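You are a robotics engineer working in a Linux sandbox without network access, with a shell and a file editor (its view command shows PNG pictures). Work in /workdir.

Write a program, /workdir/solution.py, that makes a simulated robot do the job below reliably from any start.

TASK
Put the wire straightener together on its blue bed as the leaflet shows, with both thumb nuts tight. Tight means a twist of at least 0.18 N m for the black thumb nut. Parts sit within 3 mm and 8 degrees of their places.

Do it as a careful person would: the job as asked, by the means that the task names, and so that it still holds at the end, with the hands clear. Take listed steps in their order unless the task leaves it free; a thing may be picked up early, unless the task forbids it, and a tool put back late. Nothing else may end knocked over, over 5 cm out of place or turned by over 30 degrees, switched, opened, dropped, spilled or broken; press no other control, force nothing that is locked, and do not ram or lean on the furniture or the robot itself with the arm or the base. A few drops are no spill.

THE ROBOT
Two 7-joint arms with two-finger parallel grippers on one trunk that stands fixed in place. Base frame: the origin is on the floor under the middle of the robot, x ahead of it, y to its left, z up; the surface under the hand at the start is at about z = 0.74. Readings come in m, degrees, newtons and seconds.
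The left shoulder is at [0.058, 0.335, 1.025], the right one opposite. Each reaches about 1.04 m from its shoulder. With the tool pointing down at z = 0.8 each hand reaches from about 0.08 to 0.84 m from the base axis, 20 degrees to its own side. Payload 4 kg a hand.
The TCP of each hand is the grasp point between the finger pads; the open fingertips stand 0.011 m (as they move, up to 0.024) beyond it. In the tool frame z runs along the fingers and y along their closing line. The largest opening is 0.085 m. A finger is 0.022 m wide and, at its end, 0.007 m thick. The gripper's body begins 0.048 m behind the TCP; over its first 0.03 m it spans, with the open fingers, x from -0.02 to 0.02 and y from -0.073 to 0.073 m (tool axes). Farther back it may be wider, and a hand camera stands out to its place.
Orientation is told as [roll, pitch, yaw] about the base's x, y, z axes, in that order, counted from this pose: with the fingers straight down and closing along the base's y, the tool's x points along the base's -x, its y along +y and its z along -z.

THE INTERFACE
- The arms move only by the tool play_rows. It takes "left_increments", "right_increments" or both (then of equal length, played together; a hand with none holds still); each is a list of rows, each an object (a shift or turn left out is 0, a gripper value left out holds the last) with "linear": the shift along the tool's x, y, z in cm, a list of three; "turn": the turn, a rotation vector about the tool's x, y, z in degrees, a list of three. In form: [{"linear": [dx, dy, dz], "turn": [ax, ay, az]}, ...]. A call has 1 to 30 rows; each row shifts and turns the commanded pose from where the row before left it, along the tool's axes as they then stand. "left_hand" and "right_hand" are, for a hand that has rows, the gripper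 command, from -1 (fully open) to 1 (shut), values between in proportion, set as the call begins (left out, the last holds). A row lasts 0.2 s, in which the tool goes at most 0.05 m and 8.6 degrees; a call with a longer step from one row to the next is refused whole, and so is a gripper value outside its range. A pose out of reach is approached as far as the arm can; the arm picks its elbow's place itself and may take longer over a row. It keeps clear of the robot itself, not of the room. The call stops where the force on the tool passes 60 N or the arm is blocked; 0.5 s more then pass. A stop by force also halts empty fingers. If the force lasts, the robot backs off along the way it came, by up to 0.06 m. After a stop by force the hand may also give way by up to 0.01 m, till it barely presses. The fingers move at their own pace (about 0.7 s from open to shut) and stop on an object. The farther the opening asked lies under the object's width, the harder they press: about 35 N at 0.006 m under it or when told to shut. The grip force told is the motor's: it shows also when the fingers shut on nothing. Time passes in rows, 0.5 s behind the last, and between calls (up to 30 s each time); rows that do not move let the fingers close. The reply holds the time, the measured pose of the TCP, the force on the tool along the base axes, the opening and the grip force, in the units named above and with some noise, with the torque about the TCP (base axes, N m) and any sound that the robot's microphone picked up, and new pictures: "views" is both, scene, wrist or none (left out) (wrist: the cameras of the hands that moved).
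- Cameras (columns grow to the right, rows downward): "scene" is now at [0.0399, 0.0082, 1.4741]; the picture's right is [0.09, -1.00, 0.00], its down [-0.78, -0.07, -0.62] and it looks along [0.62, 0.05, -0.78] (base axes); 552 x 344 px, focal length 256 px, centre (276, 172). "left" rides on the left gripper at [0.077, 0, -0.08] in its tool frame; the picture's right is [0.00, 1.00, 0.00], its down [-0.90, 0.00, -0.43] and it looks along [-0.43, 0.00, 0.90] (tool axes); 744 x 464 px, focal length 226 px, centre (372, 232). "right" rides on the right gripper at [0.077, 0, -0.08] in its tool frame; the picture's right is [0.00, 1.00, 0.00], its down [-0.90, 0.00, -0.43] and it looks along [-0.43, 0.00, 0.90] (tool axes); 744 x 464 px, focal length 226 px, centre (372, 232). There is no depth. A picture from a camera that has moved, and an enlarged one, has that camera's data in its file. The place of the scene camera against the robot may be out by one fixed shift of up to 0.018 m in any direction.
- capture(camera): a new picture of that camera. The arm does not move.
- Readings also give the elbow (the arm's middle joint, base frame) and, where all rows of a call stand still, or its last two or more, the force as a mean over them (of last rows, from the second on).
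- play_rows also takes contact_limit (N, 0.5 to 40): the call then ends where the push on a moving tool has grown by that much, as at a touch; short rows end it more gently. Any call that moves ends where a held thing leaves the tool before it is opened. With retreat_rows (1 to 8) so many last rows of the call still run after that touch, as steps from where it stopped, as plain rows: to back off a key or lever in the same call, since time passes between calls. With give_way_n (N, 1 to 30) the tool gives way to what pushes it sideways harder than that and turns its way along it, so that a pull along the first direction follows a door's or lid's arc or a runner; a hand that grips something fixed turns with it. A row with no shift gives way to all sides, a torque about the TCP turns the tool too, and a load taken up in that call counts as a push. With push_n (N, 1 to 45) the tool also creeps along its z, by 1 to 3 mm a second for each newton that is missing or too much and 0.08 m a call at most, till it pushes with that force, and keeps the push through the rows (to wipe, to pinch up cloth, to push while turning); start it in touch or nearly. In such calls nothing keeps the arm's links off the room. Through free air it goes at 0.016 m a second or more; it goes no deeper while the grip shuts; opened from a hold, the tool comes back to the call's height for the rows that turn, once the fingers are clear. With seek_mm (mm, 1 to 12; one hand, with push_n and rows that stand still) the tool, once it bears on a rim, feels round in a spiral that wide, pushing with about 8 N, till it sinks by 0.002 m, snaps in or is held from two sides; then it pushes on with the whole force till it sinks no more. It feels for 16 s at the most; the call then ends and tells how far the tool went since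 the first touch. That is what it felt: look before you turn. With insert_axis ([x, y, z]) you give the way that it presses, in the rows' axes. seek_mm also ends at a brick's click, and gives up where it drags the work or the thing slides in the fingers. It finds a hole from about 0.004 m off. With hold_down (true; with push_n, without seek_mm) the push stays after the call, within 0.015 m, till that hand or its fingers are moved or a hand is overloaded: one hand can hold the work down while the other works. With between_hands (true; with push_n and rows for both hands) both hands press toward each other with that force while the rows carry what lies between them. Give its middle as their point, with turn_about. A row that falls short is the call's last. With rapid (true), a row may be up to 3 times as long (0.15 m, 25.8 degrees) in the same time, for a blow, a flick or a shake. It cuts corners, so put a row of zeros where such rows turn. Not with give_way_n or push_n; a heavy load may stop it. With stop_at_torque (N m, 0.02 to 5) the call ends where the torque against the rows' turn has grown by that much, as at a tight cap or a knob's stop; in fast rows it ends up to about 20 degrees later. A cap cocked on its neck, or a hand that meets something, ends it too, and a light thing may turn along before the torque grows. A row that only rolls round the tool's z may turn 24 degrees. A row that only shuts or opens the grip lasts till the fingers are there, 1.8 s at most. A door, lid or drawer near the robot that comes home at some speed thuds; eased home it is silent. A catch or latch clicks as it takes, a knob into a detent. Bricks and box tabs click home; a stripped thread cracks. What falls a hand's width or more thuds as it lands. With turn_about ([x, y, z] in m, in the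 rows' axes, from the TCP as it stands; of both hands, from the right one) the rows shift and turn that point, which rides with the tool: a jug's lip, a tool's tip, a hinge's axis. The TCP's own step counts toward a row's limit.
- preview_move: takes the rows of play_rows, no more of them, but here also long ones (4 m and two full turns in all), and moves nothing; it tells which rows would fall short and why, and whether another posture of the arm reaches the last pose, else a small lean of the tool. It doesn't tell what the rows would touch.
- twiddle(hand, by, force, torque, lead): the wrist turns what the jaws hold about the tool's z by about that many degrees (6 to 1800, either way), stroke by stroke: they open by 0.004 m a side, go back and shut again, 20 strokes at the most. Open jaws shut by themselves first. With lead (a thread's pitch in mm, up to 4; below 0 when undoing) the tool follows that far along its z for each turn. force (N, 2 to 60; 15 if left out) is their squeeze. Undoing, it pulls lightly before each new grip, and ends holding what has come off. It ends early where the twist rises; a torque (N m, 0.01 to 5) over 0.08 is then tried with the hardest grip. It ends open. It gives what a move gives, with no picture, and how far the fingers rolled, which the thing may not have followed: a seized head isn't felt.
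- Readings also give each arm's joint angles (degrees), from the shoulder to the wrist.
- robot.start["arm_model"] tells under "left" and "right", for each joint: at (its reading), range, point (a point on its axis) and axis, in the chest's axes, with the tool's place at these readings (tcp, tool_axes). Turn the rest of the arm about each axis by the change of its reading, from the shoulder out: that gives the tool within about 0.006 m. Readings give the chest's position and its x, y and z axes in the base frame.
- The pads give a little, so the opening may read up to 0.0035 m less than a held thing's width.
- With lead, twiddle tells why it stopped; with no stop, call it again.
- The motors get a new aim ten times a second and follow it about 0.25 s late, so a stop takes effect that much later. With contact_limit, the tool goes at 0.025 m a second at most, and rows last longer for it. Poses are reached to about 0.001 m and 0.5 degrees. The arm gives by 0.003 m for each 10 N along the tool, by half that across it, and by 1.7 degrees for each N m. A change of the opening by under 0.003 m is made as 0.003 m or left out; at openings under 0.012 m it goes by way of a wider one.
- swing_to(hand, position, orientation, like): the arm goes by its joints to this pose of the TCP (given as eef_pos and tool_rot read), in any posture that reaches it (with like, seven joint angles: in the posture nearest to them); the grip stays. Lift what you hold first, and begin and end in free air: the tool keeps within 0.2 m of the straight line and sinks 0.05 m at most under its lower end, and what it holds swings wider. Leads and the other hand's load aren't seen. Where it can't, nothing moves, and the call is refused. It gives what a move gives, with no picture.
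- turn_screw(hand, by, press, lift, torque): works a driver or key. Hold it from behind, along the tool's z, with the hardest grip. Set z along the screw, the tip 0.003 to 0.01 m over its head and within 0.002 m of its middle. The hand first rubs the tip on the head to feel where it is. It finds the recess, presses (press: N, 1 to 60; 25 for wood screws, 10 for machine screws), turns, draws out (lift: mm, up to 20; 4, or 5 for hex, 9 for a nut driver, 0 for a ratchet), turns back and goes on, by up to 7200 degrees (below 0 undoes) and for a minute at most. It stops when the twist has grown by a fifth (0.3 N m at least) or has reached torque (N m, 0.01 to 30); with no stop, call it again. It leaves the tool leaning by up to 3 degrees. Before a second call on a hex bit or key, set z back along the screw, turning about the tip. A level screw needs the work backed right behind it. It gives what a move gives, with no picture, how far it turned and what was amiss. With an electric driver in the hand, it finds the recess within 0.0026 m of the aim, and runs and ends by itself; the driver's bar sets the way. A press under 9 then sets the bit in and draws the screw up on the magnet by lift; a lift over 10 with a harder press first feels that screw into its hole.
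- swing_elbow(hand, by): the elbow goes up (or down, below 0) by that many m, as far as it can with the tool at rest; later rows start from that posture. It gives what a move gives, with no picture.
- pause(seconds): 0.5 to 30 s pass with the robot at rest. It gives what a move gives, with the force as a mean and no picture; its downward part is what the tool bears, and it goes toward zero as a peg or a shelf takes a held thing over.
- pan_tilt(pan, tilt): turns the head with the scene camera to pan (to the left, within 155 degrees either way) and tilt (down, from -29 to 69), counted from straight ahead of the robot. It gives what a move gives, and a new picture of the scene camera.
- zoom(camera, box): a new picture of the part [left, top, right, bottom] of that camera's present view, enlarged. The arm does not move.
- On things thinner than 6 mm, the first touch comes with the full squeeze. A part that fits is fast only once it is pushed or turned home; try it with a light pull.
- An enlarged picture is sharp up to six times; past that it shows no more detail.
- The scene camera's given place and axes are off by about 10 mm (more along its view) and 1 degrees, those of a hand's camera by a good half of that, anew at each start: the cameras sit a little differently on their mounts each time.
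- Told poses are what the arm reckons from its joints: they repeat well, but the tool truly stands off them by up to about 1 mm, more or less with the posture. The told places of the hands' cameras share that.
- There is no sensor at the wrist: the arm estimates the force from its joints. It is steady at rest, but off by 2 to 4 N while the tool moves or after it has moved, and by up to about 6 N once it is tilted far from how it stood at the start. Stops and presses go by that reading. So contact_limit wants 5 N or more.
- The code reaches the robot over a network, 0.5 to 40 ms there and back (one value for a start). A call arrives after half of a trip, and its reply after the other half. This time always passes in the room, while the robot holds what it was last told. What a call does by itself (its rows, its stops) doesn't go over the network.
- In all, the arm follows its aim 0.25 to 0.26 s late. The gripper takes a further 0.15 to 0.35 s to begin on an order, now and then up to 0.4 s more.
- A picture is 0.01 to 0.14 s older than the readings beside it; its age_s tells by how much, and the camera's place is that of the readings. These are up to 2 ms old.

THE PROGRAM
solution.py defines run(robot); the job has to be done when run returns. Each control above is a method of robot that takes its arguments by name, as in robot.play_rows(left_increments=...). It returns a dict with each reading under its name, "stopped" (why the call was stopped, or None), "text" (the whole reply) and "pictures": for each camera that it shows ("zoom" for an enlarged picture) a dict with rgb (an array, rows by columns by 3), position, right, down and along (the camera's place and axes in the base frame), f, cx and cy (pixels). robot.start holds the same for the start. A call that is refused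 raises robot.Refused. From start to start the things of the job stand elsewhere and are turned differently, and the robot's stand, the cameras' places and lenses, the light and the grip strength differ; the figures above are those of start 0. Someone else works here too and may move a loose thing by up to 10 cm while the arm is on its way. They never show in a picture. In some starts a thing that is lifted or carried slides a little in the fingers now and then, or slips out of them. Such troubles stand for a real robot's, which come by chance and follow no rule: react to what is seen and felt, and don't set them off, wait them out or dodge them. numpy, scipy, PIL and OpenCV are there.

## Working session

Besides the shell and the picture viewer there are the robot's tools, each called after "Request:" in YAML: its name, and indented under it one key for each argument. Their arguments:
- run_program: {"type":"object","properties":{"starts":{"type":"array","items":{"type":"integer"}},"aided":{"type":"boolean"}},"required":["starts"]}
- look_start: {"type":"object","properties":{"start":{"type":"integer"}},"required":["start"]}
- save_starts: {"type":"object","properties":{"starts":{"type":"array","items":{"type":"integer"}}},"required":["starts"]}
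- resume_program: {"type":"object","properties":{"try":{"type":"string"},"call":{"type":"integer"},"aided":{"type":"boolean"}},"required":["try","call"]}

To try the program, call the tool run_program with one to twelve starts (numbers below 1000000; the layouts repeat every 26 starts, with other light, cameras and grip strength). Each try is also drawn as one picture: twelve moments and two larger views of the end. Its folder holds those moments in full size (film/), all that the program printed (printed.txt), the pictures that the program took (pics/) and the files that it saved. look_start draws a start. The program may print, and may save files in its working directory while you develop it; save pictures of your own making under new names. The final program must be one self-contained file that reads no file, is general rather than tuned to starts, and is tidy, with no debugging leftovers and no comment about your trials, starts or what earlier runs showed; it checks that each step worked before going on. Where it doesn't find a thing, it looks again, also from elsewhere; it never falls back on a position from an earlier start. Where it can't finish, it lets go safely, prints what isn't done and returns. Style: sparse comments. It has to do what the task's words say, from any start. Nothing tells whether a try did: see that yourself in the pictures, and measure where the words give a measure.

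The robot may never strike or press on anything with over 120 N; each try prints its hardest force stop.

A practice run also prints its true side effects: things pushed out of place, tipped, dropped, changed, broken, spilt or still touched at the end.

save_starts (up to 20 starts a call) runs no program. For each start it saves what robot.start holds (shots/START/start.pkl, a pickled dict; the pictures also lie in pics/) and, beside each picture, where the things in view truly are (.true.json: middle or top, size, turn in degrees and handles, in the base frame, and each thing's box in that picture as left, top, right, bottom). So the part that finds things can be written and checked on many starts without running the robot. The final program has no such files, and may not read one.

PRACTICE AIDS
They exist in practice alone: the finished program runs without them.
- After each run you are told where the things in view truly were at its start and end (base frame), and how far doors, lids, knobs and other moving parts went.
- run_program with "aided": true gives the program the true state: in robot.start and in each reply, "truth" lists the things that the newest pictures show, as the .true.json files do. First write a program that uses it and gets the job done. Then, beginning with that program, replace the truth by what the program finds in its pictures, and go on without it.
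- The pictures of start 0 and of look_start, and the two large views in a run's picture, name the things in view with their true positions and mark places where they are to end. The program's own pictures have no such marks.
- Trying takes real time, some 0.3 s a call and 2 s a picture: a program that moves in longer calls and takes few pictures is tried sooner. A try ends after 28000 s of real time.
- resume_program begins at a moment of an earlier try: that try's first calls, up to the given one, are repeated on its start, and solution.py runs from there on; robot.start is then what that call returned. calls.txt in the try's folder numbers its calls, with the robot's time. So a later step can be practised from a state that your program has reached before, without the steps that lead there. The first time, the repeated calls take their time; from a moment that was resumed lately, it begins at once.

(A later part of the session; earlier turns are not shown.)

```bash
cd /workdir && cat src/a_geom.py src/b_shapes.py
```

```text
"""Assembles the wire straightener on its blue bed, step by step as the leaflet shows.

Poses are 4x4 matrices in metres; the shapes of the parts are written in millimetres.
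"""
import collections
import contextlib
import copy
import functools
import itertools

import cv2
import numpy as np
from scipy.optimize import least_squares
from scipy.spatial.transform import Rotation

MM = 1e-3
DEG = np.pi / 180
EX, EY, EZ = np.eye(3)
HANDS = ("left", "right")
def log(*a): print(*[np.round(np.asarray(x, float), 2).tolist() if isinstance(x, (np.ndarray, np.floating, float)) else x for x in a], file=open('log.txt', 'a'))


# ---------------------------------------------------------------- geometry

def rot(vector):
    return cv2.Rodrigues(np.asarray(vector, float))[0]


def rotvec(matrix):
    return Rotation.from_matrix(matrix[:3, :3]).as_rotvec()


def pose(position=(0, 0, 0), rotation=None):
    out = np.eye(4)
    out[:3, 3] = position
    if rotation is not None:
        out[:3, :3] = rotation
    return out


def inv(a):
    return pose(-a[:3, :3].T @ a[:3, 3], a[:3, :3].T)


def apply(a, points):
    return np.asarray(points, float) @ a[:3, :3].T + a[:3, 3]


def shifted(a, offset):
    return pose(a[:3, 3] + offset, a[:3, :3])


def nudged(a, twist):
    """Shifts a pose by twist[:3] and turns it by twist[3:] about its own origin."""
    return pose(a[:3, 3] + twist[:3], rot(twist[3:6]) @ a[:3, :3])


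def twist_between(a, b):
    return np.r_[b[:3, 3] - a[:3, 3], rotvec(b @ inv(a))]


def about(a, point, rotation):
    """Turns a pose about a point."""
    return pose(point + rotation @ (a[:3, 3] - point), rotation @ a[:3, :3])


def unit(v):
    return v / (np.linalg.norm(v, axis=-1, keepdims=True) + 1e-12)


def angle(a, b):
    return np.arccos(np.clip((unit(a) * unit(b)).sum(-1), -1, 1))


def turn_between(a, b):
    return np.arccos(np.clip(((a[..., :3, :3] * b[..., :3, :3]).sum((-1, -2)) - 1) / 2, -1, 1))


def align(a, b):
    """The least rotation that takes direction a to direction b."""
    axis = np.cross(a, b)
    if np.linalg.norm(axis) < 1e-6:
        axis = np.cross(a, EX if abs(unit(a)[0]) < 0.9 else EY)
    return rot(unit(axis) * angle(a, b))


def wrap(a):
    return (a + np.pi) % (2 * np.pi) - np.pi


# ---------------------------------------------------------------- shapes

class Shape:
    """A solid of boxes and upright cylinders, with the edges that a camera can see on it."""

    def __init__(self, spacing=1.5):
        self.spacing = spacing
        self.boxes = np.zeros((0, 6))
        self.cylinders = np.zeros((0, 5))
        self.barrels = np.zeros((0, 4))
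        self.points = np.zeros((0, 3))
        self.tangents = np.zeros((0, 3))
        self.pieces = []

    def hull(self):
        return np.vstack(self.pieces)

    def middle(self):
        return (self.hull.min(0) + self.hull.max(0)) / 2

    def radius(self):
        return np.linalg.norm(self.hull - self.middle, axis=1).max()

    def _steps(self, length, least=2):
        n = max(least, int(round(length / self.spacing)))
        return (np.arange(n) + 0.5) / n

    def _edge(self, points, tangents):
        self.points = np.vstack([self.points, points * MM])
        self.tangents = np.vstack([self.tangents, np.broadcast_to(tangents, points.shape)])

    def line(self, a, b):
        a, b = np.array(a, float), np.array(b, float)
        self._edge(a + np.outer(0.04 + 0.92 * self._steps(np.linalg.norm(b - a)), b - a), unit(b - a))

    def ring(self, centre, radius, u=EX, v=EY):
        t = 2 * np.pi * self._steps(2 * np.pi * radius, 16)[:, None]
        self._edge(centre + radius * (np.cos(t) * u + np.sin(t) * v), np.cos(t) * v - np.sin(t) * u)

    def box(self, a, b, edges=True, round_off=0.0):
        low, high = np.minimum(a, b) + round_off, np.maximum(a, b) - round_off
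        self.boxes = np.vstack([self.boxes, np.r_[low + high, high - low] * MM / 2])
        corners = np.array(list(itertools.product(*zip(low, high))), float)
        self.pieces.append(corners * MM)
        for p, q in itertools.combinations(corners, 2):
            if edges and np.count_nonzero(p - q) == 1:
                self.line(p, q)

    def cylinder(self, x, y, radius, bottom, top, sides=True):
        self.cylinders = np.vstack([self.cylinders, np.array([x, y, radius, bottom, top]) * MM])
        t = np.arange(48) * np.pi / 12
        self.pieces.append(np.c_[x + radius * np.cos(t), y + radius * np.sin(t), np.repeat([bottom, top], 24)] * MM)
        if sides:
            z = bottom + (top - bottom) * self._steps(top - bottom)
            self.barrels = np.vstack([self.barrels, np.c_[x + 0 * z, y + 0 * z, z, radius + 0 * z] * MM])

    def hides(self, points, eye, grow):
        """Which lines of sight from the points to the eye pass through the solid, grown by a margin."""
        p, d = points[:, None], (eye - points)[:, None] + 1e-12
        half = self.boxes[:, 3:] + grow
        a, b = (self.boxes[:, :3] - half - p) / d, (self.boxes[:, :3] + half - p) / d
        hidden = (np.maximum(np.minimum(a, b).max(2), 0) < np.minimum(np.maximum(a, b).min(2), 1)).any(1)
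        c = self.cylinders
        if len(c):
            off, flat = p[..., :2] - c[:, :2], d[..., :2]
            square = (flat ** 2).sum(2)
            mid = -(off * flat).sum(2) / square
            span = np.sqrt(np.maximum(mid ** 2 - ((off ** 2).sum(2) - (c[:, 2] + grow) ** 2) / square, 0))
            a, b = (c[:, 3] - grow - p[..., 2]) / d[..., 2], (c[:, 4] + grow - p[..., 2]) / d[..., 2]
            enter = np.maximum(np.maximum(mid - span, np.minimum(a, b)), 0)
            hidden |= (enter < np.minimum(np.minimum(mid + span, np.maximum(a, b)), 1)).any(1)
        return hidden

    def edges(self, eye):
        """Points on all edges and on the outlines of the cylinders as seen from the eye, with their tangents."""
        b = self.barrels
        toward = eye[:2] - b[:, :2]
        lean = np.arccos(np.minimum(b[:, 3] / (np.linalg.norm(toward, axis=1) + 1e-9), 1))
        t = np.arctan2(toward[:, 1], toward[:, 0])
        sides = [b[:, :3] + b[:, 3:] * np.c_[np.cos(a), np.sin(a), 0 * a] for a in (t - lean, t + lean)]
        return np.vstack([self.points] + sides), np.vstack([self.tangents, np.tile(EZ, (2 * len(b), 1))])

    def shows(self, points, tangents, eye):
        return ~self.hides(points, eye, -0.06 * MM) & (np.abs((unit(eye - points) * tangents).sum(1)) < 0.95)

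    def distance(self, points):
        p, c = points[:, None], self.cylinders
        round_gap = np.stack([np.linalg.norm(p[..., :2] - c[:, :2], axis=2) - c[:, 2],
                              np.maximum(c[:, 3] - p[..., 2], p[..., 2] - c[:, 4])], 2)
        best = np.full(len(points), np.inf)
        for gap in (np.abs(p - self.boxes[:, :3]) - self.boxes[:, 3:], round_gap):
            if gap.size:
                signed = np.linalg.norm(np.maximum(gap, 0), axis=2) + np.minimum(gap.max(2), 0)
                best = np.minimum(best, signed.min(1))
        return best


def add_pin(shape, x, y, radius, bottom, top, chamfer):
    shape.cylinder(x, y, radius, bottom, top - chamfer)
    shape.cylinder(x, y, radius - chamfer, top - chamfer, top, sides=False)
    for z, r in ((top, radius - chamfer), (top - chamfer, radius), (bottom, radius)):
        shape.ring((x, y, z), r)


def add_wall(shape, a, b, outward, thickness, height, chamfer):
    a, b, outward = (np.r_[v, 0.0] for v in (a, b, outward))
    shape.box(a, b + outward * thickness + EZ * (height - chamfer), edges=False)
    shape.box(a + outward * chamfer, b + outward * thickness + EZ * height, edges=False)
    for out, z in ((0, 0), (0, height - chamfer), (chamfer, height), (thickness, height), (thickness, 0)):
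        shape.line(a + outward * out + EZ * z, b + outward * out + EZ * z)


def add_bush(shape, radius, bottom, top, bore, ends=(-1, 1), chamfer=0.6):
    """A chamfered disc on the z axis, with the mouth of its bore at the given ends."""
    shape.cylinder(0, 0, radius, bottom + chamfer, top - chamfer)
    shape.cylinder(0, 0, radius - chamfer, bottom, top, sides=False)
    for end, z in ((-1, bottom), (1, top)):
        shape.ring((0, 0, z - end * chamfer), radius)
        if end in ends:
            shape.ring((0, 0, z), radius - chamfer)
            shape.ring((0, 0, z - 0.05 * end * chamfer), bore)


BOARD_SIZE, BED_SIZE = np.array([320, 880, 18]), np.array([112, 250, 17.5])
PINS = [(17, -50), (17, 0), (17, 50)]
POSTS = [(-17, -81), (17, 81)]
POST_TOP, STUD_TOP = 26.5, 42.5


def pins_shape():
    s = Shape(3)
    for x, y in PINS:
        add_pin(s, x, y, 3.97, 0, 26.1, 1.2)
    for x, y in POSTS:
        s.cylinder(x, y, 6.97, 0, POST_TOP)
        s.cylinder(x, y, 3, POST_TOP, STUD_TOP - 1)
        for z, r in ((0, 6.97), (POST_TOP, 6.97), (STUD_TOP, 2)):
            s.ring((x, y, z), r)
    return s


def bed_shape():
    """The bed's frame lies in the middle of its top face; x points from the bar's slot to the fixed pins."""
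    s = pins_shape()
    s.box(BED_SIZE * (-0.5, -0.5, -1), BED_SIZE * (0.5, 0.5, 0), round_off=0.35)
    for side, j in itertools.product((-1, 1), repeat=2):
        add_wall(s, (-41.3, 25 * side + 10.45 * j), (-4.7, 25 * side + 10.45 * j), (0, j), 3.1, 5, 1)
        add_wall(s, (-10.3, 110 * side + 6.35 * j), (10.3, 110 * side + 6.35 * j), (0, j), 3.1, 9, 1.2)
        add_wall(s, (10.3 * j, 110 * side - 6.35), (10.3 * j, 110 * side + 6.35), (j, 0), 3.1, 9, 1.2)
    for side in (-1, 1):
        add_wall(s, (-4.7, 25 * side - 10.45), (-4.7, 25 * side + 10.45), (1, 0), 3.1, 5, 1)
        add_wall(s, (-49.2, 40.45 * side), (-37.6, 40.45 * side), (0, side), 4.05, 6, 1)
    add_wall(s, (-49.2, -40.45), (-49.2, 40.45), (-1, 0), 4.05, 6, 1)
    return s


def part_shapes():
    """Each part's frame lies in the middle of its underside, with z up as it is fitted."""
    s = {name: Shape(1.2) for name in ("block", "spacer", "roller", "guide", "nut")}
    s.update(bar=Shape(2.5), plate=Shape(4))
    s["block"].box((-18, -10, 0), (18, 10, 10), round_off=0.22)
    add_pin(s["block"], 6.2, 0, 3.97, 9.8, 26, 1.2)
    s["bar"].box((-3.5, -40, 0), (3.5, 40, 26), round_off=0.12)
    add_bush(s["spacer"], 7.97, 0, 10, 4.55)
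    add_bush(s["roller"], 15.95, 0, 5, 4.55, ends=(-1,))
    add_bush(s["roller"], 15.95, 9, 14, 4.55, ends=(1,))
    s["roller"].cylinder(0, 0, 13.5, 5, 9, sides=False)
    s["guide"].box((-10, -6, 0), (10, 6, 30), round_off=0.22)
    add_bush(s["nut"], 12.96, 3.6, 16, 3.6, ends=(1,))
    add_bush(s["nut"], 8, 0, 4.2, 3.5, ends=(-1,))
    s["plate"].box((-27.95, -93.9, 0), (27.95, 93.9, 6))
    for side in (-1, 1):
        s["guide"].ring((0, 5.78 * side, 17), 1.9, EX, EZ)
    for (x, y), z in itertools.product(POSTS, (0, 6)):
        s["plate"].ring((x, y, z), 3.65)
    return s


def finger_tip(opening):
    """How far the fingertips stand beyond the TCP (mm) at an opening (mm)."""
    return np.sqrt(57.15 ** 2 - (opening / 2 - 4.9) ** 2) - 32.5


def gripper_shape(opening):
    """The first four boxes are the fingers; the last two hold the camera."""
    s, half, tip = Shape(), opening / 2, finger_tip(opening)
    for x, y0, y1, z0, z1 in ((11, half, half + 7.2, tip - 37.5, tip),
                              (7.5, half + 7, half + 12.3, tip - 38, tip - 4.5),
                              (19.5, half, half + 14, tip - 52, tip - 37),
                              (14, half + 14, half + 31, tip - 56, tip - 42),
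                              (19.5, max(half - 17, 0), min(half + 42, 74), -55, tip - 52)):
        for side in (-1, 1):
            s.box((-x, side * y0, z0), (x, side * y1, z1), edges=False)
    for low, high in (((-20, -74, -100), (20, 74, -48)), ((-60, -21, -124), (-20, 21, -83)),
                      ((-39, -39, -200), (39, 39, -98)), ((36, -14, -126), (96, 14, -84)),
                      ((30, -49, -175), (74, 49, -132))):
        s.box(low, high, edges=False)
    return s


def skin(boxes, spacing):
    points = []
    for box in boxes:
        steps = [np.linspace(-1, 1, int(np.ceil(2 * half / (spacing * MM))) + 1) for half in box[3:]]
        grid = np.stack(np.meshgrid(*steps), -1).reshape(-1, 3)
        points.append(box[:3] + box[3:] * grid[np.abs(grid).max(1) == 1])
    return np.vstack(points)


@functools.cache
def gripper_skin(opening):
    """Points all over the fingers, and over the rest of the gripper."""
    boxes = gripper_shape(opening).boxes
    return skin(boxes[:4], 5), skin(boxes[4:], 16)


def slab(size):
    """A box whose frame lies in the middle of its top face."""
    s = Shape(8)
    s.box(np.multiply(size, (-0.5, -0.5, -1)), np.multiply(size, (0.5, 0.5, 0)))
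    return s


SHAPES = dict(part_shapes(), bed=bed_shape(), pins=pins_shape(), heap=slab(BED_SIZE), board=slab(BOARD_SIZE),
              top=slab(BOARD_SIZE * (1, 1, 0)), support=slab((80, 13, 12)))
ROUND = ("spacer", "roller", "nut")
FLIPPABLE = ("spacer", "roller", "bar")


@functools.cache
def symmetries(kind):
    """The poses, in a part's own frame, that leave it as it is."""
    turns = range(0, 360, 15 if kind in ROUND else 360 if kind == "block" else 180)
    flips = (0, 180) if kind in FLIPPABLE else (0,)
    return np.array([about(pose(), SHAPES[kind].middle, rot(EZ * turn * DEG) @ rot(EY * flip * DEG))
                     for flip in flips for turn in turns])


class Thing:
    def __init__(self, kind, at, shape=None, tumbled=False):
        self.kind, self.at, self.shape = kind, at, shape or SHAPES[kind]
        self.tumbled, self.certainty = tumbled, 0.0

    @property
    def centre(self):
        return apply(self.at, self.shape.middle)

    @property
    def hull(self):
        return apply(self.at, self.shape.hull)

    def hides(self, points, eye, grow=0.5 * MM):
        rays = unit(points - eye)
        off = self.centre - eye
        near = off @ off - (rays @ off) ** 2 < (self.shape.radius + 2 * grow) ** 2
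        if near.any():
            back = inv(self.at)
            near[near] = self.shape.hides(apply(back, points[near]), apply(back, eye), grow)
        return near
```

```bash
cd /workdir && cat src/c_vision.py src/d_terrain.py
```

```text
# ---------------------------------------------------------------- pictures

def leading(scored, count):
    return sorted(scored, key=lambda entry: -entry[0])[:count]


def best_of(scored):
    return max(scored, key=lambda entry: entry[0], default=(0.0, None))


def disc(radius):
    radius = max(int(round(radius)), 1)
    return cv2.getStructuringElement(cv2.MORPH_ELLIPSE if radius < 16 else cv2.MORPH_RECT, (2 * radius + 1,) * 2)


def widened(mask, radius):
    return cv2.dilate(mask.astype(np.uint8), disc(radius)) > 0


def opened(mask, radius):
    return cv2.morphologyEx(mask.astype(np.uint8), cv2.MORPH_OPEN, disc(radius)) > 0


def filled(mask):
    """A mask without its holes, but for those that make up a good part of the picture."""
    _, labels, stats, _ = cv2.connectedComponentsWithStats((~mask).astype(np.uint8), connectivity=4)
    return mask | (stats[:, cv2.CC_STAT_AREA] < 0.01 * mask.size)[labels]


class Shot:
    """A picture of a hand camera, with the place that it was taken from."""

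    def __init__(self, picture, arm):
        u, _, v = np.linalg.svd(np.stack([picture[k] for k in ("right", "down", "along")], 1))
        self.arm, self.told = arm, pose(picture["position"], u @ v)
        self.f, self.principal = picture["f"], np.array([picture["cx"], picture["cy"]]) - 0.5
        self.rgb = np.asarray(picture["rgb"])
        self.size = np.array(self.rgb.shape[1::-1])
        self.tone = cv2.GaussianBlur(np.log(self.rgb.astype(np.float32) + 16), (0, 0), 0.8)
        self.tool = self.told @ inv(arm.bracket)
        self.gripper = Thing("gripper", self.tool, gripper_shape(arm.opening))
        self.gripper.shape.boxes = self.gripper.shape.boxes[:-4]
        self.gripper.shape.pieces = self.gripper.shape.pieces[:-4]

    @property
    def camera(self):
        return self.told @ self.arm.mount

    @property
    def tint(self):
        """Warmth (red over blue), greenness and brightness; the first two hardly change in shadow."""
        red, green, blue = np.moveaxis(cv2.GaussianBlur(self.tone, (0, 0), 0.7), 2, 0)
        return np.dstack([red - blue, green - (red + blue) / 2, (red + green + blue) / 3])

    @property
    def eye(self):
        return self.camera[:3, 3]

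    def project(self, points, camera=None):
        q = apply(inv(self.camera if camera is None else camera), points)
        return q[..., :2] / np.maximum(q[..., 2:], 1e-3) * self.f + self.principal

    def on_level(self, pixels, z):
        flat = (np.asarray(pixels, float) - self.principal) / self.f
        rays = np.concatenate([flat, np.ones_like(flat[..., :1])], -1) @ self.camera[:3, :3].T
        return self.eye + rays * (z - self.eye[2]) / np.minimum(rays[..., 2:], -1e-3)

    def pixel_size(self, point):
        return max(apply(inv(self.camera), point)[2], 0.01) / self.f

    def ground_pixel(self, level):
        return self.pixel_size(self.on_level(self.size / 2, level))

    def frames(self, points, border=4):
        uv = self.project(points)
        return ((uv > border) & (uv < self.size - 1 - border)).all(-1)

    def silhouette(self, things):
        mask = np.zeros(self.size[::-1], np.uint8)
        for thing in things:
            for piece in thing.shape.pieces:
                uv = np.clip(self.project(apply(thing.at, piece)), -2e4, 2e4)
                cv2.fillConvexPoly(mask, cv2.convexHull(np.round(uv).astype(np.int32)), 1)
        return mask

    def outline(self, thing, others=()):
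        """The thing's edge points (in its own frame) that are in sight, with their pixels and normals."""
        eye = apply(inv(thing.at), self.eye)
        local, tangents = thing.shape.edges(eye)
        points = apply(thing.at, local)
        seen = self.frames(points)
        seen[seen] = thing.shape.shows(local[seen], tangents[seen], eye)
        for other in (self.gripper, *others):
            if other is not thing:
                seen[seen] = ~other.hides(points[seen], self.eye)
        uv = self.project(points[seen])
        along = unit(self.project(apply(thing.at, local[seen] + 1e-4 * tangents[seen])) - uv)
        return local[seen], uv, along[:, ::-1] * (1, -1)

    def edges_near(self, uv, normals, reach):
        """For each pixel the offset along its normal to the likeliest edge, and how distinct that is (0 to 1)."""
        steps = np.arange(-int(reach) - 3, int(reach) + 4)
        profile = 0
        for aside in range(-2, 3):
            grid = (uv + aside * normals[:, ::-1] * (1, -1))[:, None] + steps[:, None] * normals[:, None]
            profile = profile + cv2.remap(self.tone, grid.astype(np.float32), None, cv2.INTER_LINEAR,
                                          borderMode=cv2.BORDER_REPLICATE) / 5
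        slope = np.linalg.norm(profile[:, 2:] - profile[:, :-2], axis=2) / 2
        before, here, after = slope[:, :-2], slope[:, 1:-1], slope[:, 2:]
        peak = (here >= before) & (here > after)
        merit = peak * here / (here + 0.04) * np.exp(-(steps[2:-2] / reach) ** 2)
        best = np.arange(len(uv)), merit.argmax(1)
        fine = 0.5 * (before - after)[best] / np.minimum((before - 2 * here + after)[best], -1e-6)
        strength = (here * peak)[best] ** 2
        return steps[2:-2][best[1]] + fine * peak[best], strength / (strength + 0.025 ** 2)


def matches(thing, shot, others, reach):
    local, uv, normals = shot.outline(thing, others)
    if not len(local):
        return local, uv, normals, np.zeros(0), 1.0
    pixels = np.clip(reach / shot.pixel_size(thing.centre), 2, 30)
    offsets, weights = shot.edges_near(uv, normals, pixels)
    return local, uv + offsets[:, None] * normals, normals, weights, 0.3 * pixels


def edge_scores(thing, shot, others):
    local, targets, normals, weights, _ = matches(thing, shot, others, 0.5 * MM)
    miss = ((shot.project(apply(thing.at, local)) - targets) * normals).sum(1)
    return local, weights * np.exp(-(miss / max(0.45 * MM / shot.pixel_size(thing.centre), 1.3)) ** 2)


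def agreement(thing, shots, others=()):
    """The share of the thing's edges in sight that the pictures show where they should be."""
    scores = np.concatenate([edge_scores(thing, shot, others)[1] for shot in shots])
    return scores.sum() / (len(scores) + 3)


def refine(thing, shots, slack, others=(), reaches=(2, 1.2, 0.7, 0.4), axes=np.eye(3)):
    """Pulls a thing's pose onto the edges in the pictures.

    slack holds how far it may be from its present pose: three shifts (mm) and three turns (degrees) on the axes.
    """
    start, first = thing.centre, thing.at[:3, :3]
    frame = np.kron(np.eye(2), axes)
    stiffness = frame @ np.diag((np.array(slack) * np.repeat([MM, DEG], 3)) ** -2.0) @ frame.T
    for reach in reaches:
        found = [matches(thing, shot, others, reach * MM) for shot in shots]
        for _ in range(3):
            normal = stiffness.copy()
            gradient = stiffness @ np.r_[thing.centre - start, rotvec(thing.at[:3, :3] @ first.T)]
            for shot, (local, targets, normals, weights, spread) in zip(shots, found):
                points, camera = apply(thing.at, local), shot.camera
                q = apply(inv(camera), points)
                miss = ((shot.project(points) - targets) * normals).sum(1)
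                pull = np.c_[normals, -(normals * q[:, :2]).sum(1) / q[:, 2]] * shot.f / q[:, 2:] @ camera[:3, :3].T
                rows = np.c_[pull, np.cross(points - thing.centre, pull)]
                trust = 0.25 * weights / (spread ** 2 + miss ** 2)
                normal += rows.T @ (trust[:, None] * rows)
                gradient += rows.T @ (trust * miss)
            step = -np.linalg.solve(normal, gradient)
            thing.at = shifted(about(thing.at, thing.centre, rot(step[3:])), step[:3])
    return agreement(thing, shots, others)


class EdgeMap:
    """A coarse map of a picture's edges by direction, to try many poses of a thing quickly."""

    def __init__(self, shot, near, grain, search):
        self.shot = shot
        self.scale = min(1.0, shot.pixel_size(near) / grain)
        self.search = int(np.ceil(search / shot.pixel_size(near) * self.scale))
        small = cv2.resize(shot.tone, None, fx=self.scale, fy=self.scale, interpolation=cv2.INTER_AREA)
        gx, gy = cv2.Sobel(small, -1, 1, 0) / 8, cv2.Sobel(small, -1, 0, 1) / 8
        whole = (gx ** 2 + gy ** 2).sum(2) + 1e-9
        maps = []
        for a in np.arange(8) * np.pi / 8:
            power = ((gx * np.cos(a) + gy * np.sin(a)) ** 2).sum(2)
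            maps.append(cv2.GaussianBlur((power / whole) ** 3 * power / (power + 0.05 ** 2), (0, 0), 0.7))
        self.maps = np.pad(np.array(maps, np.float32), ((0, 0), *[(self.search + 1,) * 2] * 2))

    def votes(self, thing, others=()):
        """How well a thing's edges fit, for each shift in the picture."""
        _, uv, normals = self.shot.outline(thing, others)
        bins = np.round(np.arctan2(normals[:, 1], normals[:, 0]) * 8 / np.pi).astype(int) % 8
        corner = np.round((uv + 0.5) * self.scale + 0.5).astype(int)
        side = 2 * self.search + 1
        windows = np.lib.stride_tricks.sliding_window_view(self.maps, (side, side), (1, 2))
        return windows[bins, corner[:, 1], corner[:, 0]].sum(0) / (len(uv) + 3)

    def index(self, start, places):
        """Where in the votes a shift from start to each of the places is found."""
        shifts = np.round((self.shot.project(places) - self.shot.project(start)) * self.scale).astype(int)
        return np.clip(shifts + self.search, 0, 2 * self.search) @ (1, 2 * self.search + 1)

    def slide(self, thing, others=()):
        """Shifts a thing on its level to where its edges fit best, and tells how well."""
        votes, centre = self.votes(thing, others), thing.centre
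        row, column = np.unravel_index(votes.argmax(), votes.shape)
        pixel = self.shot.project(centre) + (np.array([column, row]) - self.search) / self.scale
        thing.at = shifted(thing.at, self.shot.on_level(pixel, centre[2]) - centre)
        return votes.max()


def calibrate(arm, sightings, bed, rise=20):
    """Finds how the camera sits on the hand, and where the bed is, from shots with their matches on the bed.

    rise is how far the bed's height may be out (mm).
    """
    slack = np.r_[[8 * MM] * 3, [0.8 * DEG] * 3, [20 * MM] * 2, rise * MM, [5 * DEG] * 3,
                  ([0.25 * MM] * 3 + [0.04 * DEG] * 3) * len(sightings)]

    def unpack(x):
        v = (x * slack).reshape(-1, 6)
        return pose(v[0, :3], rot(v[0, 3:])), nudged(bed, v[1]), v[2:]

    def misses(x, robust):
        mount, at, errors = unpack(x)
        out = [x, at[:2, 2] / (0.15 * DEG)]
        for error, (shot, (local, targets, normals, weights, spread)) in zip(errors, sightings):
            seen = shot.project(apply(at, local), nudged(shot.told @ mount, error))
            miss = ((seen - targets) * normals).sum(1) / spread
            out.append(0.5 * weights * (np.sign(miss) * np.sqrt(np.log1p(miss ** 2)) if robust else miss))
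        return np.concatenate(out)

    x = np.zeros(len(slack))
    for robust in (False, True):
        x = least_squares(misses, x, args=(robust,), max_nfev=15).x
    arm.mount, bed, _ = unpack(x)
    return bed


def lock_bed(shot, guess):
    """Fits the bed to one picture from a rough pose; gives how well it agrees, and the bed."""
    centre = guess[:3, 3]
    edges, tries = EdgeMap(shot, centre, 1.6 * MM, 30 * MM), []
    for turn, closer in itertools.product((-2, 0, 2), np.linspace(-0.09, 0.09, 9)):
        bed = Thing("bed", shifted(about(guess, centre, rot(EZ * turn * DEG)), (shot.eye - centre) * closer))
        edges.slide(bed)
        tries.append((edges.slide(bed), bed))
    reaches = (4, 3, 2, 1.5, 1, 0.7, 0.4)
    return best_of((refine(bed, [shot], (9, 9, 9, 2, 2, 2), (), reaches), bed) for _, bed in leading(tries, 3))


def sight_bed(shot, level):
    """Looks for the bed in the largest blue patch."""
    blue = opened(shot.tint[..., 0] < -0.15, 1).astype(np.uint8)
    contour = max(cv2.findContours(blue, cv2.RETR_EXTERNAL, cv2.CHAIN_APPROX_NONE)[0], key=cv2.contourArea, default=None)
    if contour is None or cv2.contourArea(contour) < 3000:
        return 0.0, None
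    centre, size, turn = cv2.minAreaRect(shot.on_level(contour[:, 0], level)[:, :2].astype(np.float32))
    yaws = (turn + 90 * (size[0] > size[1]) + np.array([0, 180])) * DEG
    return best_of(lock_bed(shot, pose((*centre, level), rot(EZ * yaw))) for yaw in yaws)


# ---------------------------------------------------------------- terrain

MAP_CORNER, MAP_SIZE = np.array([0.0, -0.9]), np.array([1250, 1800])


def cells(points):
    return np.clip((points[..., :2] - MAP_CORNER) / MM + 0.5, 0, MAP_SIZE - 1).astype(np.int32)


class Terrain:
    """How high everything stands, in cells of a millimetre."""

    def __init__(self, ground, things=()):
        layer = np.zeros_like(ground)
        pieces = [apply(thing.at, piece) for thing in things for piece in thing.shape.pieces]
        for corners in sorted(pieces, key=lambda c: c[:, 2].max()):
            cv2.fillConvexPoly(layer, cv2.convexHull(cells(corners)[:, ::-1].copy()), corners[:, 2].max())
        self.layers = {0: np.maximum(layer, ground)}

    def height(self, points, margin=0):
        if margin not in self.layers:
            self.layers[margin] = (cv2.dilate if margin > 0 else cv2.erode)(self.layers[0], disc(abs(margin)))
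        index = cells(points)
        return self.layers[margin][index[..., 0], index[..., 1]]

    def sunk(self, poses, points, margin=0):
        """For each pose, how far the points that it carries lie under the terrain, widened by a margin (mm)."""
        depths = [np.zeros(0)]
        for first in range(0, len(poses), 500):
            some = poses[first:first + 500]
            world = points @ some[:, :3, :3].transpose(0, 2, 1) + some[:, None, :3, 3]
            depths.append((self.height(world, margin) - world[..., 2]).max(1))
        return np.concatenate(depths)


def map_ground(shots, board):
    """The table's heights. Large patches that aren't wood, such as the leaflet or a cloth, rise as steep mounds."""
    table = board.hull[:, 2].min()
    x, y = np.meshgrid(*(MAP_CORNER[k] + np.arange(0, MAP_SIZE[k], 2) * MM for k in (0, 1)), indexing="ij")
    grid = np.dstack([x, y, np.full_like(x, table)])
    beside = (np.abs(apply(inv(board.at), grid)[..., :2]) - BOARD_SIZE[:2] * MM / 2).max(2)
    views, odd, pale = np.zeros((3, *x.shape))
    for shot in shots:
        uv = shot.project(grid).astype(np.float32)
        clear = ~widened(shot.silhouette([shot.gripper]), 8) & ~widened(shot.silhouette([board]), 1)
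        seen = (cv2.remap(clear.astype(np.uint8), uv, None, cv2.INTER_NEAREST) > 0) & (beside < 0.3)
        tint = cv2.remap(shot.tint, uv, None, cv2.INTER_LINEAR)
        if (seen & (beside < 0.05)).sum() > 300:
            tint -= np.median(tint[seen & (beside < 0.05)], 0)
            weight = seen / ((grid - shot.eye) ** 2).sum(2) ** 2
            views += weight
            odd += weight * (((tint[..., :2] / (0.13, 0.09)) ** 2).sum(2) > 1)
            pale += weight * ((tint[..., 0] < -0.13) & (tint[..., 2] > -0.3))
    patches = opened(filled(~opened(odd <= 0.5 * views, 1)), 9)
    heights = np.minimum(cv2.distanceTransform(patches.astype(np.uint8), cv2.DIST_L2, 5) * 4 * MM, 0.05)
    card = np.zeros(x.shape, np.uint8)
    _, labels = cv2.connectedComponents(opened(patches, 20).astype(np.uint8))
    for label in range(1, labels.max() + 1):
        if (pale > 0.5 * views)[labels == label].mean() > 0.3:
            cv2.fillConvexPoly(card, cv2.convexHull(cv2.findNonZero((labels == label).astype(np.uint8))), 1)
    heights = np.maximum(heights, np.minimum(cv2.distanceTransform(card, cv2.DIST_L2, 5) * 5 * MM, 0.3))
    return cv2.resize(heights, tuple(MAP_SIZE[::-1])) + np.float32(table)
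```

```bash
cd /workdir && cat src/e_arm.py src/g_plan.py
```

```text
# ---------------------------------------------------------------- arms

DOWN = np.diag([-1.0, 1.0, -1.0])
UPPER_ARM, FOREARM, HAND = 0.4208, 0.3143, 0.3094
FULL_OPENING = 85.2


def aimed(direction, spin):
    """The tool's axes when it points in a direction, spun about the vertical before it leans."""
    return align(-EZ, direction) @ rot(EZ * spin) @ DOWN


def spin_of(tool):
    flat = align(-EZ, tool[:3, 2]).T @ tool[:3, :3] @ DOWN
    return np.arctan2(flat[1, 0], flat[0, 0])


def glide(start, goal, step, laps=0):
    """Poses, one for each row, from start to goal; laps adds whole turns to the spin."""
    spin = wrap(spin_of(goal) - spin_of(start)) + 2 * np.pi * laps
    lean = rotvec(align(start[:3, 2], goal[:3, 2]))
    way = goal[:3, 3] - start[:3, 3]
    count = int(max(np.linalg.norm(way) / step, (abs(spin) + 1.1 * np.linalg.norm(lean)) / (8.2 * DEG))) + 1
    return [pose(start[:3, 3] + t * way, aimed(rot(lean * t) @ start[:3, 2], spin_of(start) + t * spin))
            for t in np.arange(1, count + 1) / count]


@functools.cache
def attitudes():
    """A spread of tool poses that point more or less down."""
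    directions = [-EZ] + [rot(EZ * heading * DEG) @ rot(EY * lean * DEG) @ -EZ
                          for lean in (12, 24, 36) for heading in range(0, 360, 30)]
    return np.array([pose(rotation=aimed(d, spin * DEG)) for d in directions for spin in range(0, 360, 20)])


def as_rows(start, poses):
    steps = [inv(a) @ b for a, b in zip([start] + poses, poses)]
    return [{"linear": (s[:3, 3] * 100).tolist(), "turn": (rotvec(s) / DEG).tolist()} for s in steps]


class Arm:
    def __init__(self, robot, name, readings):
        self.robot, self.name, self.readings = robot, name, readings
        self.side = 1 if name == "left" else -1
        model, picture = robot.start["arm_model"][name], robot.start["pictures"][name]
        self.shoulder = np.array(readings["chest position"]) + np.r_[model["point"][0][:2], model["point"][1][2]]
        tool_axes, points, axes = (np.array(model[k]) for k in ("tool_axes", "point", "axis"))
        self.roll_sense = np.sign(axes[6] @ tool_axes[2])
        hinge = tool_axes @ np.cross(points[5] - points[3], tool_axes[2])
        self.roll_zero = model["at"][6] * DEG + self.roll_sense * np.arctan2(hinge[1], hinge[0])
        self.mount, self.bracket = np.eye(4), np.eye(4)
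        self.bracket = inv(self.tool) @ Shot(picture, self).told
        self.native = picture["f"], np.array([picture["cx"], picture["cy"]]), np.array(picture["rgb"].shape[1::-1])
        self.aim = self.tool  # the commanded pose, from which rows count
        self.home, self.usual_swivel = self.read("joint angles"), (self.swivel + 20 * DEG) / 2

    def read(self, what):
        return self.readings[f"{self.name}_{what}"]

    @property
    def tool(self):
        return pose(self.read("eef_pos"), Rotation.from_euler("xyz", self.read("tool_rot"), True).as_matrix() @ DOWN)

    @property
    def opening(self):
        return self.read("gripper_width") / MM

    @property
    def roll(self):
        return self.read("joint angles")[6] * DEG

    @property
    def swivel(self):
        """How far the elbow is swung outward from its highest place."""
        line = unit(apply(self.tool, -HAND * EZ) - self.shoulder)
        out, elbow = unit(np.cross(EZ, line)), self.read("elbow") - self.shoulder
        return np.arctan2(self.side * elbow @ out, elbow @ np.cross(line, out))

    @property
    def tangled(self):
        """Whether the elbow has strayed or the wrist has flipped."""
        return abs(self.swivel - self.usual_swivel) > 50 * DEG or self.read("joint angles")[5] * self.home[5] < 0

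    @property
    def camera(self):
        """The camera's pose in the tool frame."""
        return self.bracket @ self.mount

    def posture(self, tools):
        """For tool poses: the reach to spare, the bend of the wrist, the last joint's angle and the forearm's twist."""
        z = tools[:, :3, 2]
        span = tools[:, :3, 3] - HAND * z - self.shoulder
        length, line = np.linalg.norm(span, axis=1, keepdims=True), unit(span)
        out = unit(np.cross(EZ, line))
        bulge = np.cos(self.usual_swivel) * np.cross(line, out) + np.sin(self.usual_swivel) * self.side * out
        along = (length ** 2 + UPPER_ARM ** 2 - FOREARM ** 2) / (2 * length)
        elbow = along * line + np.sqrt(np.maximum(UPPER_ARM ** 2 - along ** 2, 0)) * bulge
        forearm = unit(span - elbow)
        hinge = np.einsum("nij,ni->nj", tools[:, :3, :3], np.cross(forearm, z))
        roll = wrap(self.roll_zero - self.roll_sense * np.arctan2(hinge[:, 1], hinge[:, 0]))
        twist = angle(np.cross(bulge, line), np.cross(forearm, z))
        return UPPER_ARM + FOREARM - length[:, 0], angle(forearm, z), roll, twist

    def strain(self, tools):
        """A cost for each tool pose that grows toward the arm's limits and is infinite past them."""
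        spare, bend, roll, twist = self.posture(tools)
        cost = (np.maximum(0.035 - spare, 0) / 0.02) ** 2 + (np.maximum(np.abs(roll) / DEG - 115, 0) / 30) ** 2
        cost += (np.maximum(35 - bend / DEG, 0) / 15) ** 2 + (np.maximum(bend / DEG - 95, 0) / 12) ** 2
        across = -self.side * (tools[:, 1, 3] - HAND * tools[:, 1, 2])
        cost += (np.maximum(across - 0.1, 0) / 0.1) ** 2 + (np.maximum(twist / DEG - 80, 0) / 20) ** 2
        beyond = (spare < 0.006) | (spare > 0.36) | (bend > 112 * DEG) | (np.abs(roll) > 152 * DEG) | (across > 0.25)
        return np.where(beyond, np.inf, cost)

    def is_at(self, goal, tolerance=2 * MM):
        return np.linalg.norm((self.tool - goal)[:3, 3]) < tolerance and turn_between(self.tool, goal) < 10 * tolerance

    def call(self, control, **arguments):
        reply = getattr(self.robot, control)(**arguments)
        self.readings.update(reply)
        if reply["stopped"] or control != "play_rows" or "push_n" in arguments:
            self.aim = self.tool
        return reply

    def play(self, rows, **options):
        return self.call("play_rows", **{f"{self.name}_increments": rows}, **options)["stopped"]

    def follow(self, poses, **options):
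        """Plays the poses as rows; tells whether the tool got to the last."""
        for first in range(0, len(poses), 30):
            some = poses[first:first + 30]
            if self.play(as_rows(self.aim, some), **options) or not self.is_at(some[-1]) and self.play([{}] * 3):
                return False
            if not self.is_at(some[-1]):
                self.aim = some[-1] if "contact_limit" in options else self.tool
                return False
            self.aim = nudged(some[-1], twist_between(some[-1], self.tool) / 4)
        return True

    def move(self, goal, step=0.02, **options):
        return self.follow(glide(self.aim, goal, step), **options)

    def route(self, goal, terrain, load=None):
        """Poses that take the hand, and the points of its load, to the goal just clear of the terrain."""
        def widest_roll(poses):
            roll = np.unwrap(self.posture(np.array(poses))[2])
            return np.abs(roll - roll[0] + self.roll).max()

        start, step = self.aim, 0.04 if load is None else 0.02
        poses = np.array(min(([start] + glide(start, goal, step, laps) for laps in (-1, 0, 1)), key=widest_roll))
        points = np.vstack(gripper_skin(round(self.opening)) + (() if load is None else (load,)))
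        for _ in range(3):
            short = np.maximum(0.012 - self.posture(poses)[0], 0)[:, None]
            poses[:, :3, 3] -= 1.1 * short * unit((poses[:, :3, 3] - self.shoulder) * (1, 1, 0))
            lowest = poses[:, 2, 3] + terrain.sunk(poses, points, 12) + (0.015 if load is None else 0.006)
            lowest = np.max([np.pad(lowest, 1, "edge")[k:k + len(poses)] for k in range(3)], 0)
            apart = np.abs(np.subtract.outer(*[np.arange(len(poses))] * 2))
            poses[:, 2, 3] = np.maximum(poses[:, 2, 3], (lowest - 0.5 * step * apart).max(1))
        poses = [start, *poses, goal]
        return [p for a, b in zip(poses, poses[1:]) if np.abs(a - b).max() > 1e-6 for p in glide(a, b, 1.15 * step)]

    def vantage(self, target, distance, terrain, wish):
        """The best tool pose from which the camera sees the target, with its cost; wish rates poses and sight lines."""
        tools = attitudes().copy()
        rays = tools[:, :3, :3] @ self.camera[:3, :3] @ unit(np.array([0, -0.1, 1]))
        tools[:, :3, 3] = target - distance * rays - tools[:, :3, :3] @ self.camera[:3, 3]
        line = target - rays[:, None] * np.linspace(0.012, distance, 60)[:, None]
        cost = self.strain(tools) + wish(tools, rays) + 0.3 * turn_between(tools, self.tool)
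        cost += 3 * (terrain.height(line, 3) > line[..., 2]).any(1)
        cost[terrain.sunk(tools, np.vstack(gripper_skin(round(self.opening)))[::3], 12) > -0.025] = np.inf
        return cost.min(), tools[cost.argmin()]

    def grip(self, opening):
        self.play([{}], **{f"{self.name}_hand": float(np.clip(1 - 2 * opening / FULL_OPENING, -1, 1))})

    def holds(self, width):
        return max(width - 3.8, 3) < self.opening < width + 3

    def snap(self, points=None):
        """A picture of the hand's camera, enlarged to show the points."""
        if points is None:
            reply = self.robot.capture(camera=self.name)
        else:
            f, principal, size = self.native
            q = apply(inv(self.tool @ self.camera), points)
            uv = np.clip(q[:, :2] / np.maximum(q[:, 2:], 0.01) * f + principal, 0, size)
            half = size / 2 * np.clip(((uv.max(0) - uv.min(0)) / size).max(), 1 / 6, 1)
            middle = np.clip((uv.max(0) + uv.min(0)) / 2, half, size - half)
            reply = self.robot.zoom(camera=self.name, box=[int(round(v)) for v in (*(middle - half), *(middle + half))])
        self.readings.update(reply)
        return Shot(reply["pictures"][self.name if points is None else "zoom"], self)


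# ---------------------------------------------------------------- grips

# The ways to grip each part: the axis that the fingers close along, the width, and the box that their pads touch.
FACES = {
    "block": [(1, 20, (-18, 0, 0), (18, 0, 10)), (0, 36, (0, -10, 0), (0, 10, 10))],
    "bar": [(0, 7, (0, -40, 0), (0, 40, 26)), (1, 80, (-3.5, 0, 0), (3.5, 0, 26)), (2, 26, (-3.5, -40, 13), (3.5, 40, 13))],
    "spacer": [(1, 16, (0, 0, 0.6), (0, 0, 9.4)), (2, 10, (-6, -6, 5), (6, 6, 5))],
    "roller": [(1, 32, (0, 0, 0.6), (0, 0, 13.4)), (2, 14, (-12, -12, 7), (12, 12, 7))],
    "guide": [(0, 20, (0, -6, 0), (0, 6, 30)), (1, 12, (-10, 0, 0), (10, 0, 30)), (2, 30, (-10, -6, 15), (10, 6, 15))],
    "plate": [(0, 56, (0, -94, 0), (0, 94, 6))],
    "nut": [(1, 26, (0, 0, 4.2), (0, 0, 15.4)), (2, 16, (-6, -6, 8), (6, 6, 8))],
}
# The directions that may point up when a part is set down to be taken anew.
RESTS = {"block": (EZ, EX, -EX, EY, -EY), "bar": (EZ, EX), "guide": (EZ, -EZ, EX, EY), "plate": (EZ,),
         "spacer": (EZ, EX), "roller": (EZ, EX), "nut": (EZ, EX)}
# From ample to tight: the gap at each open finger and the room beside it (mm), and the cost.
ROOMS = [(6, 3, 0), (3.5, 2, 0.8), (2.3, 1, 2.5), (1.7, 0, 8)]
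# How far above its seat a part may be let go, to slide down its pin (mm).
RELEASES = {"spacer": (0, 10), "roller": (0, 5)}
REGRIP_COST = 6

Hold = collections.namedtuple("Hold", "arm tool width gap")
Move = collections.namedtuple("Move", "cost pick put at final")


def grips_on(kind, axis, width, low, high):
    low, high, closing = np.array(low, float), np.array(high, float), np.eye(3)[axis]
    middle, ahead = (low + high) / 2, EX if axis == 2 else -EZ
    patch = np.array(list(itertools.product(*(np.linspace(a, b, int(min((b - a) / 0.4, 40)) + 1) for a, b in zip(low, high)))))
    pitches = np.add.outer((-90, 0, 90, 180), (0, 10, 20, 30, 39, 51, 60, 70, 80)).ravel()
    pitches = [0] if kind in ROUND and axis == 2 else pitches[pitches < 90] if kind in FLIPPABLE else pitches
    sideways = (0, -18, 18, -34, 34) if kind == "plate" else (0, -3.7, 3.7, -6, 6, -9, 9)
    for sign, pitch, aside, depth in itertools.product((1, -1)[:1 + (kind == "block")], pitches, sideways, range(-4, 12)):
        z = rot(closing * pitch * DEG) @ ahead
        axes = np.c_[np.cross(sign * closing, z), sign * closing, z]
        on_pad = (patch - middle) @ axes - (aside, 0, depth)
        held = on_pad[(np.abs(on_pad[:, 0]) < 10.3) & (on_pad[:, 2] < -0.5)]
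        spread = np.ptp(held, axis=0) if len(held) else np.zeros(3)
        if np.linalg.norm(spread) < 2.3 or spread[2] < 2 and axis < 2 and kind not in ROUND or depth > 5 and depth % 2:
            continue
        lever = held[:, 0].mean() + aside
        cost = (5 / np.linalg.norm(spread)) ** 3 + (2 / (0.5 - held[:, 2].mean())) ** 2 + (lever / 22) ** 2 + 0.2 * (aside != 0)
        tool = pose((middle + axes @ (aside, 0, depth - finger_tip(width))) * MM, axes)
        yield tool, width, cost
        if aside == 0 or kind == "plate":
            for skew in (-7, 7) if kind not in ROUND and abs(pitch) <= 30 else ():
                yield about(tool, middle * MM, rot(np.cross(closing, ahead) * skew * DEG)), width, cost + 2


@functools.cache
def grips(kind):
    """Tool poses in a part's frame, with the widths between the fingers and how poorly they hold."""
    points, found = SHAPES[kind].points[::3], []
    for face in FACES[kind]:
        body = gripper_shape(face[1])
        body.boxes = body.boxes[4:]
        found += [grip for grip in grips_on(kind, *face) if body.distance(apply(inv(grip[0]), points)).min() > 3 * MM]
    return tuple(np.array(column) for column in zip(*found))


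def approach(tools):
    """The way in: as near straight down as the pads allow."""
    closing = tools[..., :3, 1]
    return unit(closing * closing[..., 2:] - EZ)


def room_for(tools, width, terrain, under=0.9):
    """For each tool pose the widest gap to which the terrain lets the fingers open (mm), and how cramped they are."""
    gaps, costs = np.zeros(len(tools)), np.full(len(tools), np.inf)
    backed = tools.copy()
    backed[:, :3, 3] -= 0.012 * approach(tools)
    shut = gripper_skin(width)[0]
    for gap, beside, cost in ROOMS:
        fingers, body = gripper_skin(round(width + 2 * gap))
        left = np.flatnonzero((gaps == 0) & (width + 2 * gap < FULL_OPENING))
        clear = np.full(len(tools), np.inf)
        for poses, points, margin, extra in ((tools, shut[shut[:, 2] == shut[:, 2].max()][::5], beside, 0),
                                             (tools, np.vstack([fingers, shut]), beside, 0),
                                             (backed, fingers, beside, 0), (tools, body, 2 * beside + 3, 4)):
            clear[left] = np.minimum(clear[left], -terrain.sunk(poses[left], points, margin) / MM - extra)
            left = left[clear[left] > under]
        gaps[left], costs[left] = gap, cost + np.maximum(2.2 - clear[left], 0) ** 2
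    return gaps, costs


class Holds:
    """What each grip on a part at a pose costs each arm, over all the part's symmetries."""

    def __init__(self, arms, kind, at, terrain, steepest, extra=0):
        table, self.widths, _ = grips(kind)
        self.arms, self.tools = arms, (at @ symmetries(kind))[:, None] @ table
        lean, slant = angle(self.tools[..., :3, 2], -EZ), np.abs(self.tools[..., 2, 1])
        fair = (lean < steepest * DEG) & (slant < max(slant.min() + 0.14, 0.2)) & (slant < 0.65)
        costs = np.full((len(arms), *fair.shape), np.inf)
        costs[:, fair] = [arm.strain(self.tools[fair]) for arm in arms]
        self.gaps = np.zeros(fair.shape)
        for width in set(self.widths):
            some = np.isfinite(costs).any(0) & (self.widths == width)
            self.gaps[some], cramped = room_for(self.tools[some], width, terrain)
            costs[:, some] += cramped
        costs += extra + 1.5 * (lean / (steepest * DEG)) ** 2 + 0.2 * np.minimum(lean / (10 * DEG), 1)
        self.costs, self.best = costs.min(1), costs.argmin(1)

    def hold(self, arm, grip):
        index = self.best[arm, grip], grip
        return Hold(self.arms[arm], self.tools[index], self.widths[grip], self.gaps[index])


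def resting(kind, rotation, spot):
    shape = SHAPES[kind]
    return pose(spot - (rotation @ shape.middle) * (1, 1, 0) - EZ * (shape.hull @ rotation[2]).min(), rotation)


def lying(kind, ups, spot):
    """The poses in which a part can lie at a spot, with one of the directions pointing up."""
    return [resting(kind, rot(EZ * yaw * DEG) @ align(up, EZ), spot) for up in ups for yaw in range(0, 360, 30)]


def stopovers(arms, kind, spot, terrain):
    rotations = distinct(kind, np.array(lying(kind, RESTS[kind], spot))[:, :3, :3], 10 * DEG)
    return [Holds(arms, kind, resting(kind, rotation, spot), terrain, 62) for rotation in rotations]


def plan(arms, thing, seat, terrain, spots, whim):
    """The first move of the cheapest way to bring a part to its seat, if need be by way of a free spot.

    whim scatters the costs, so that what has failed isn't tried again and again.
    """
    kind, chance = thing.kind, np.random.default_rng(round(100 * whim))
    poor, pick = grips(kind)[2], Holds(arms, kind, thing.at, terrain, 62)
    finals = [Holds(arms, kind, shifted(seat, EZ * height * MM), terrain, 32, 3 * (height > 0))
              for height in RELEASES.get(kind, (0,))]
    targets, onward = finals, np.array([put.costs for put in finals])
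    for spot in spots:
        if (pick.costs + poor + onward).min() < REGRIP_COST + 1:
            break
        stops = stopovers(arms, kind, spot, terrain)
        targets, onward = finals + stops, onward[:len(finals)]
        for _ in range(3):
            rest = [stop.costs + REGRIP_COST + (stop.costs + poor + onward.min(0)).min() for stop in stops]
            onward = np.concatenate([onward[:len(finals)], rest])
        if np.isfinite(pick.costs + onward).any():
            break
    total = pick.costs + poor + onward + whim * (chance.random(len(poor)) + chance.random((len(arms), 1)))
    target, arm, grip = np.unravel_index(total.argmin(), total.shape)
    pick, put = pick.hold(arm, grip), targets[target].hold(arm, grip)
    return Move(total.min(), pick, put, put.tool @ inv(pick.tool) @ thing.at, target < len(finals))


def pushes(arms, thing, terrain):
    """Short level strokes of the shut fingers that shove a part toward open ground, each with its cost and arm."""
    points, fingers = apply(thing.at, thing.shape.points), np.vstack(gripper_skin(0))
    for heading, spin, aside in itertools.product(range(0, 360, 30), range(0, 360, 90), (0, -0.3, 0.3)):
        way, across, _ = rot(EZ * heading * DEG).T
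        lane = thing.centre + across * aside * thing.shape.radius
        met = points[np.abs((points - lane) @ across) < 0.011] - lane
        lever = -(met @ way).min(initial=0)
        stroke = np.array([pose(lane + way * (along * MM - lever), aimed(-EZ, (heading + spin) * DEG))
                           for along in (-16, -9, -2, 5, 12)])
        stroke[:, 2, 3] += terrain.sunk(stroke, fingers, 1).max() + 1.5 * MM
        bite = (lane[2] + met[:, 2].max(initial=-1) - stroke[0, 2, 3]) / MM + finger_tip(0)
        ahead = points + 0.02 * way
        if bite > 1.5 and (terrain.height(ahead) - ahead[:, 2]).max() < 4 * MM:
            crowded = np.mean(terrain.height(ahead, 12) > ahead[:, 2] + 2 * MM)
            cost = 4 / bite + 3 * abs(aside) + lever / 0.02 + 10 * crowded
            yield from ((cost + arm.strain(stroke).max(), arm, stroke) for arm in arms)
```

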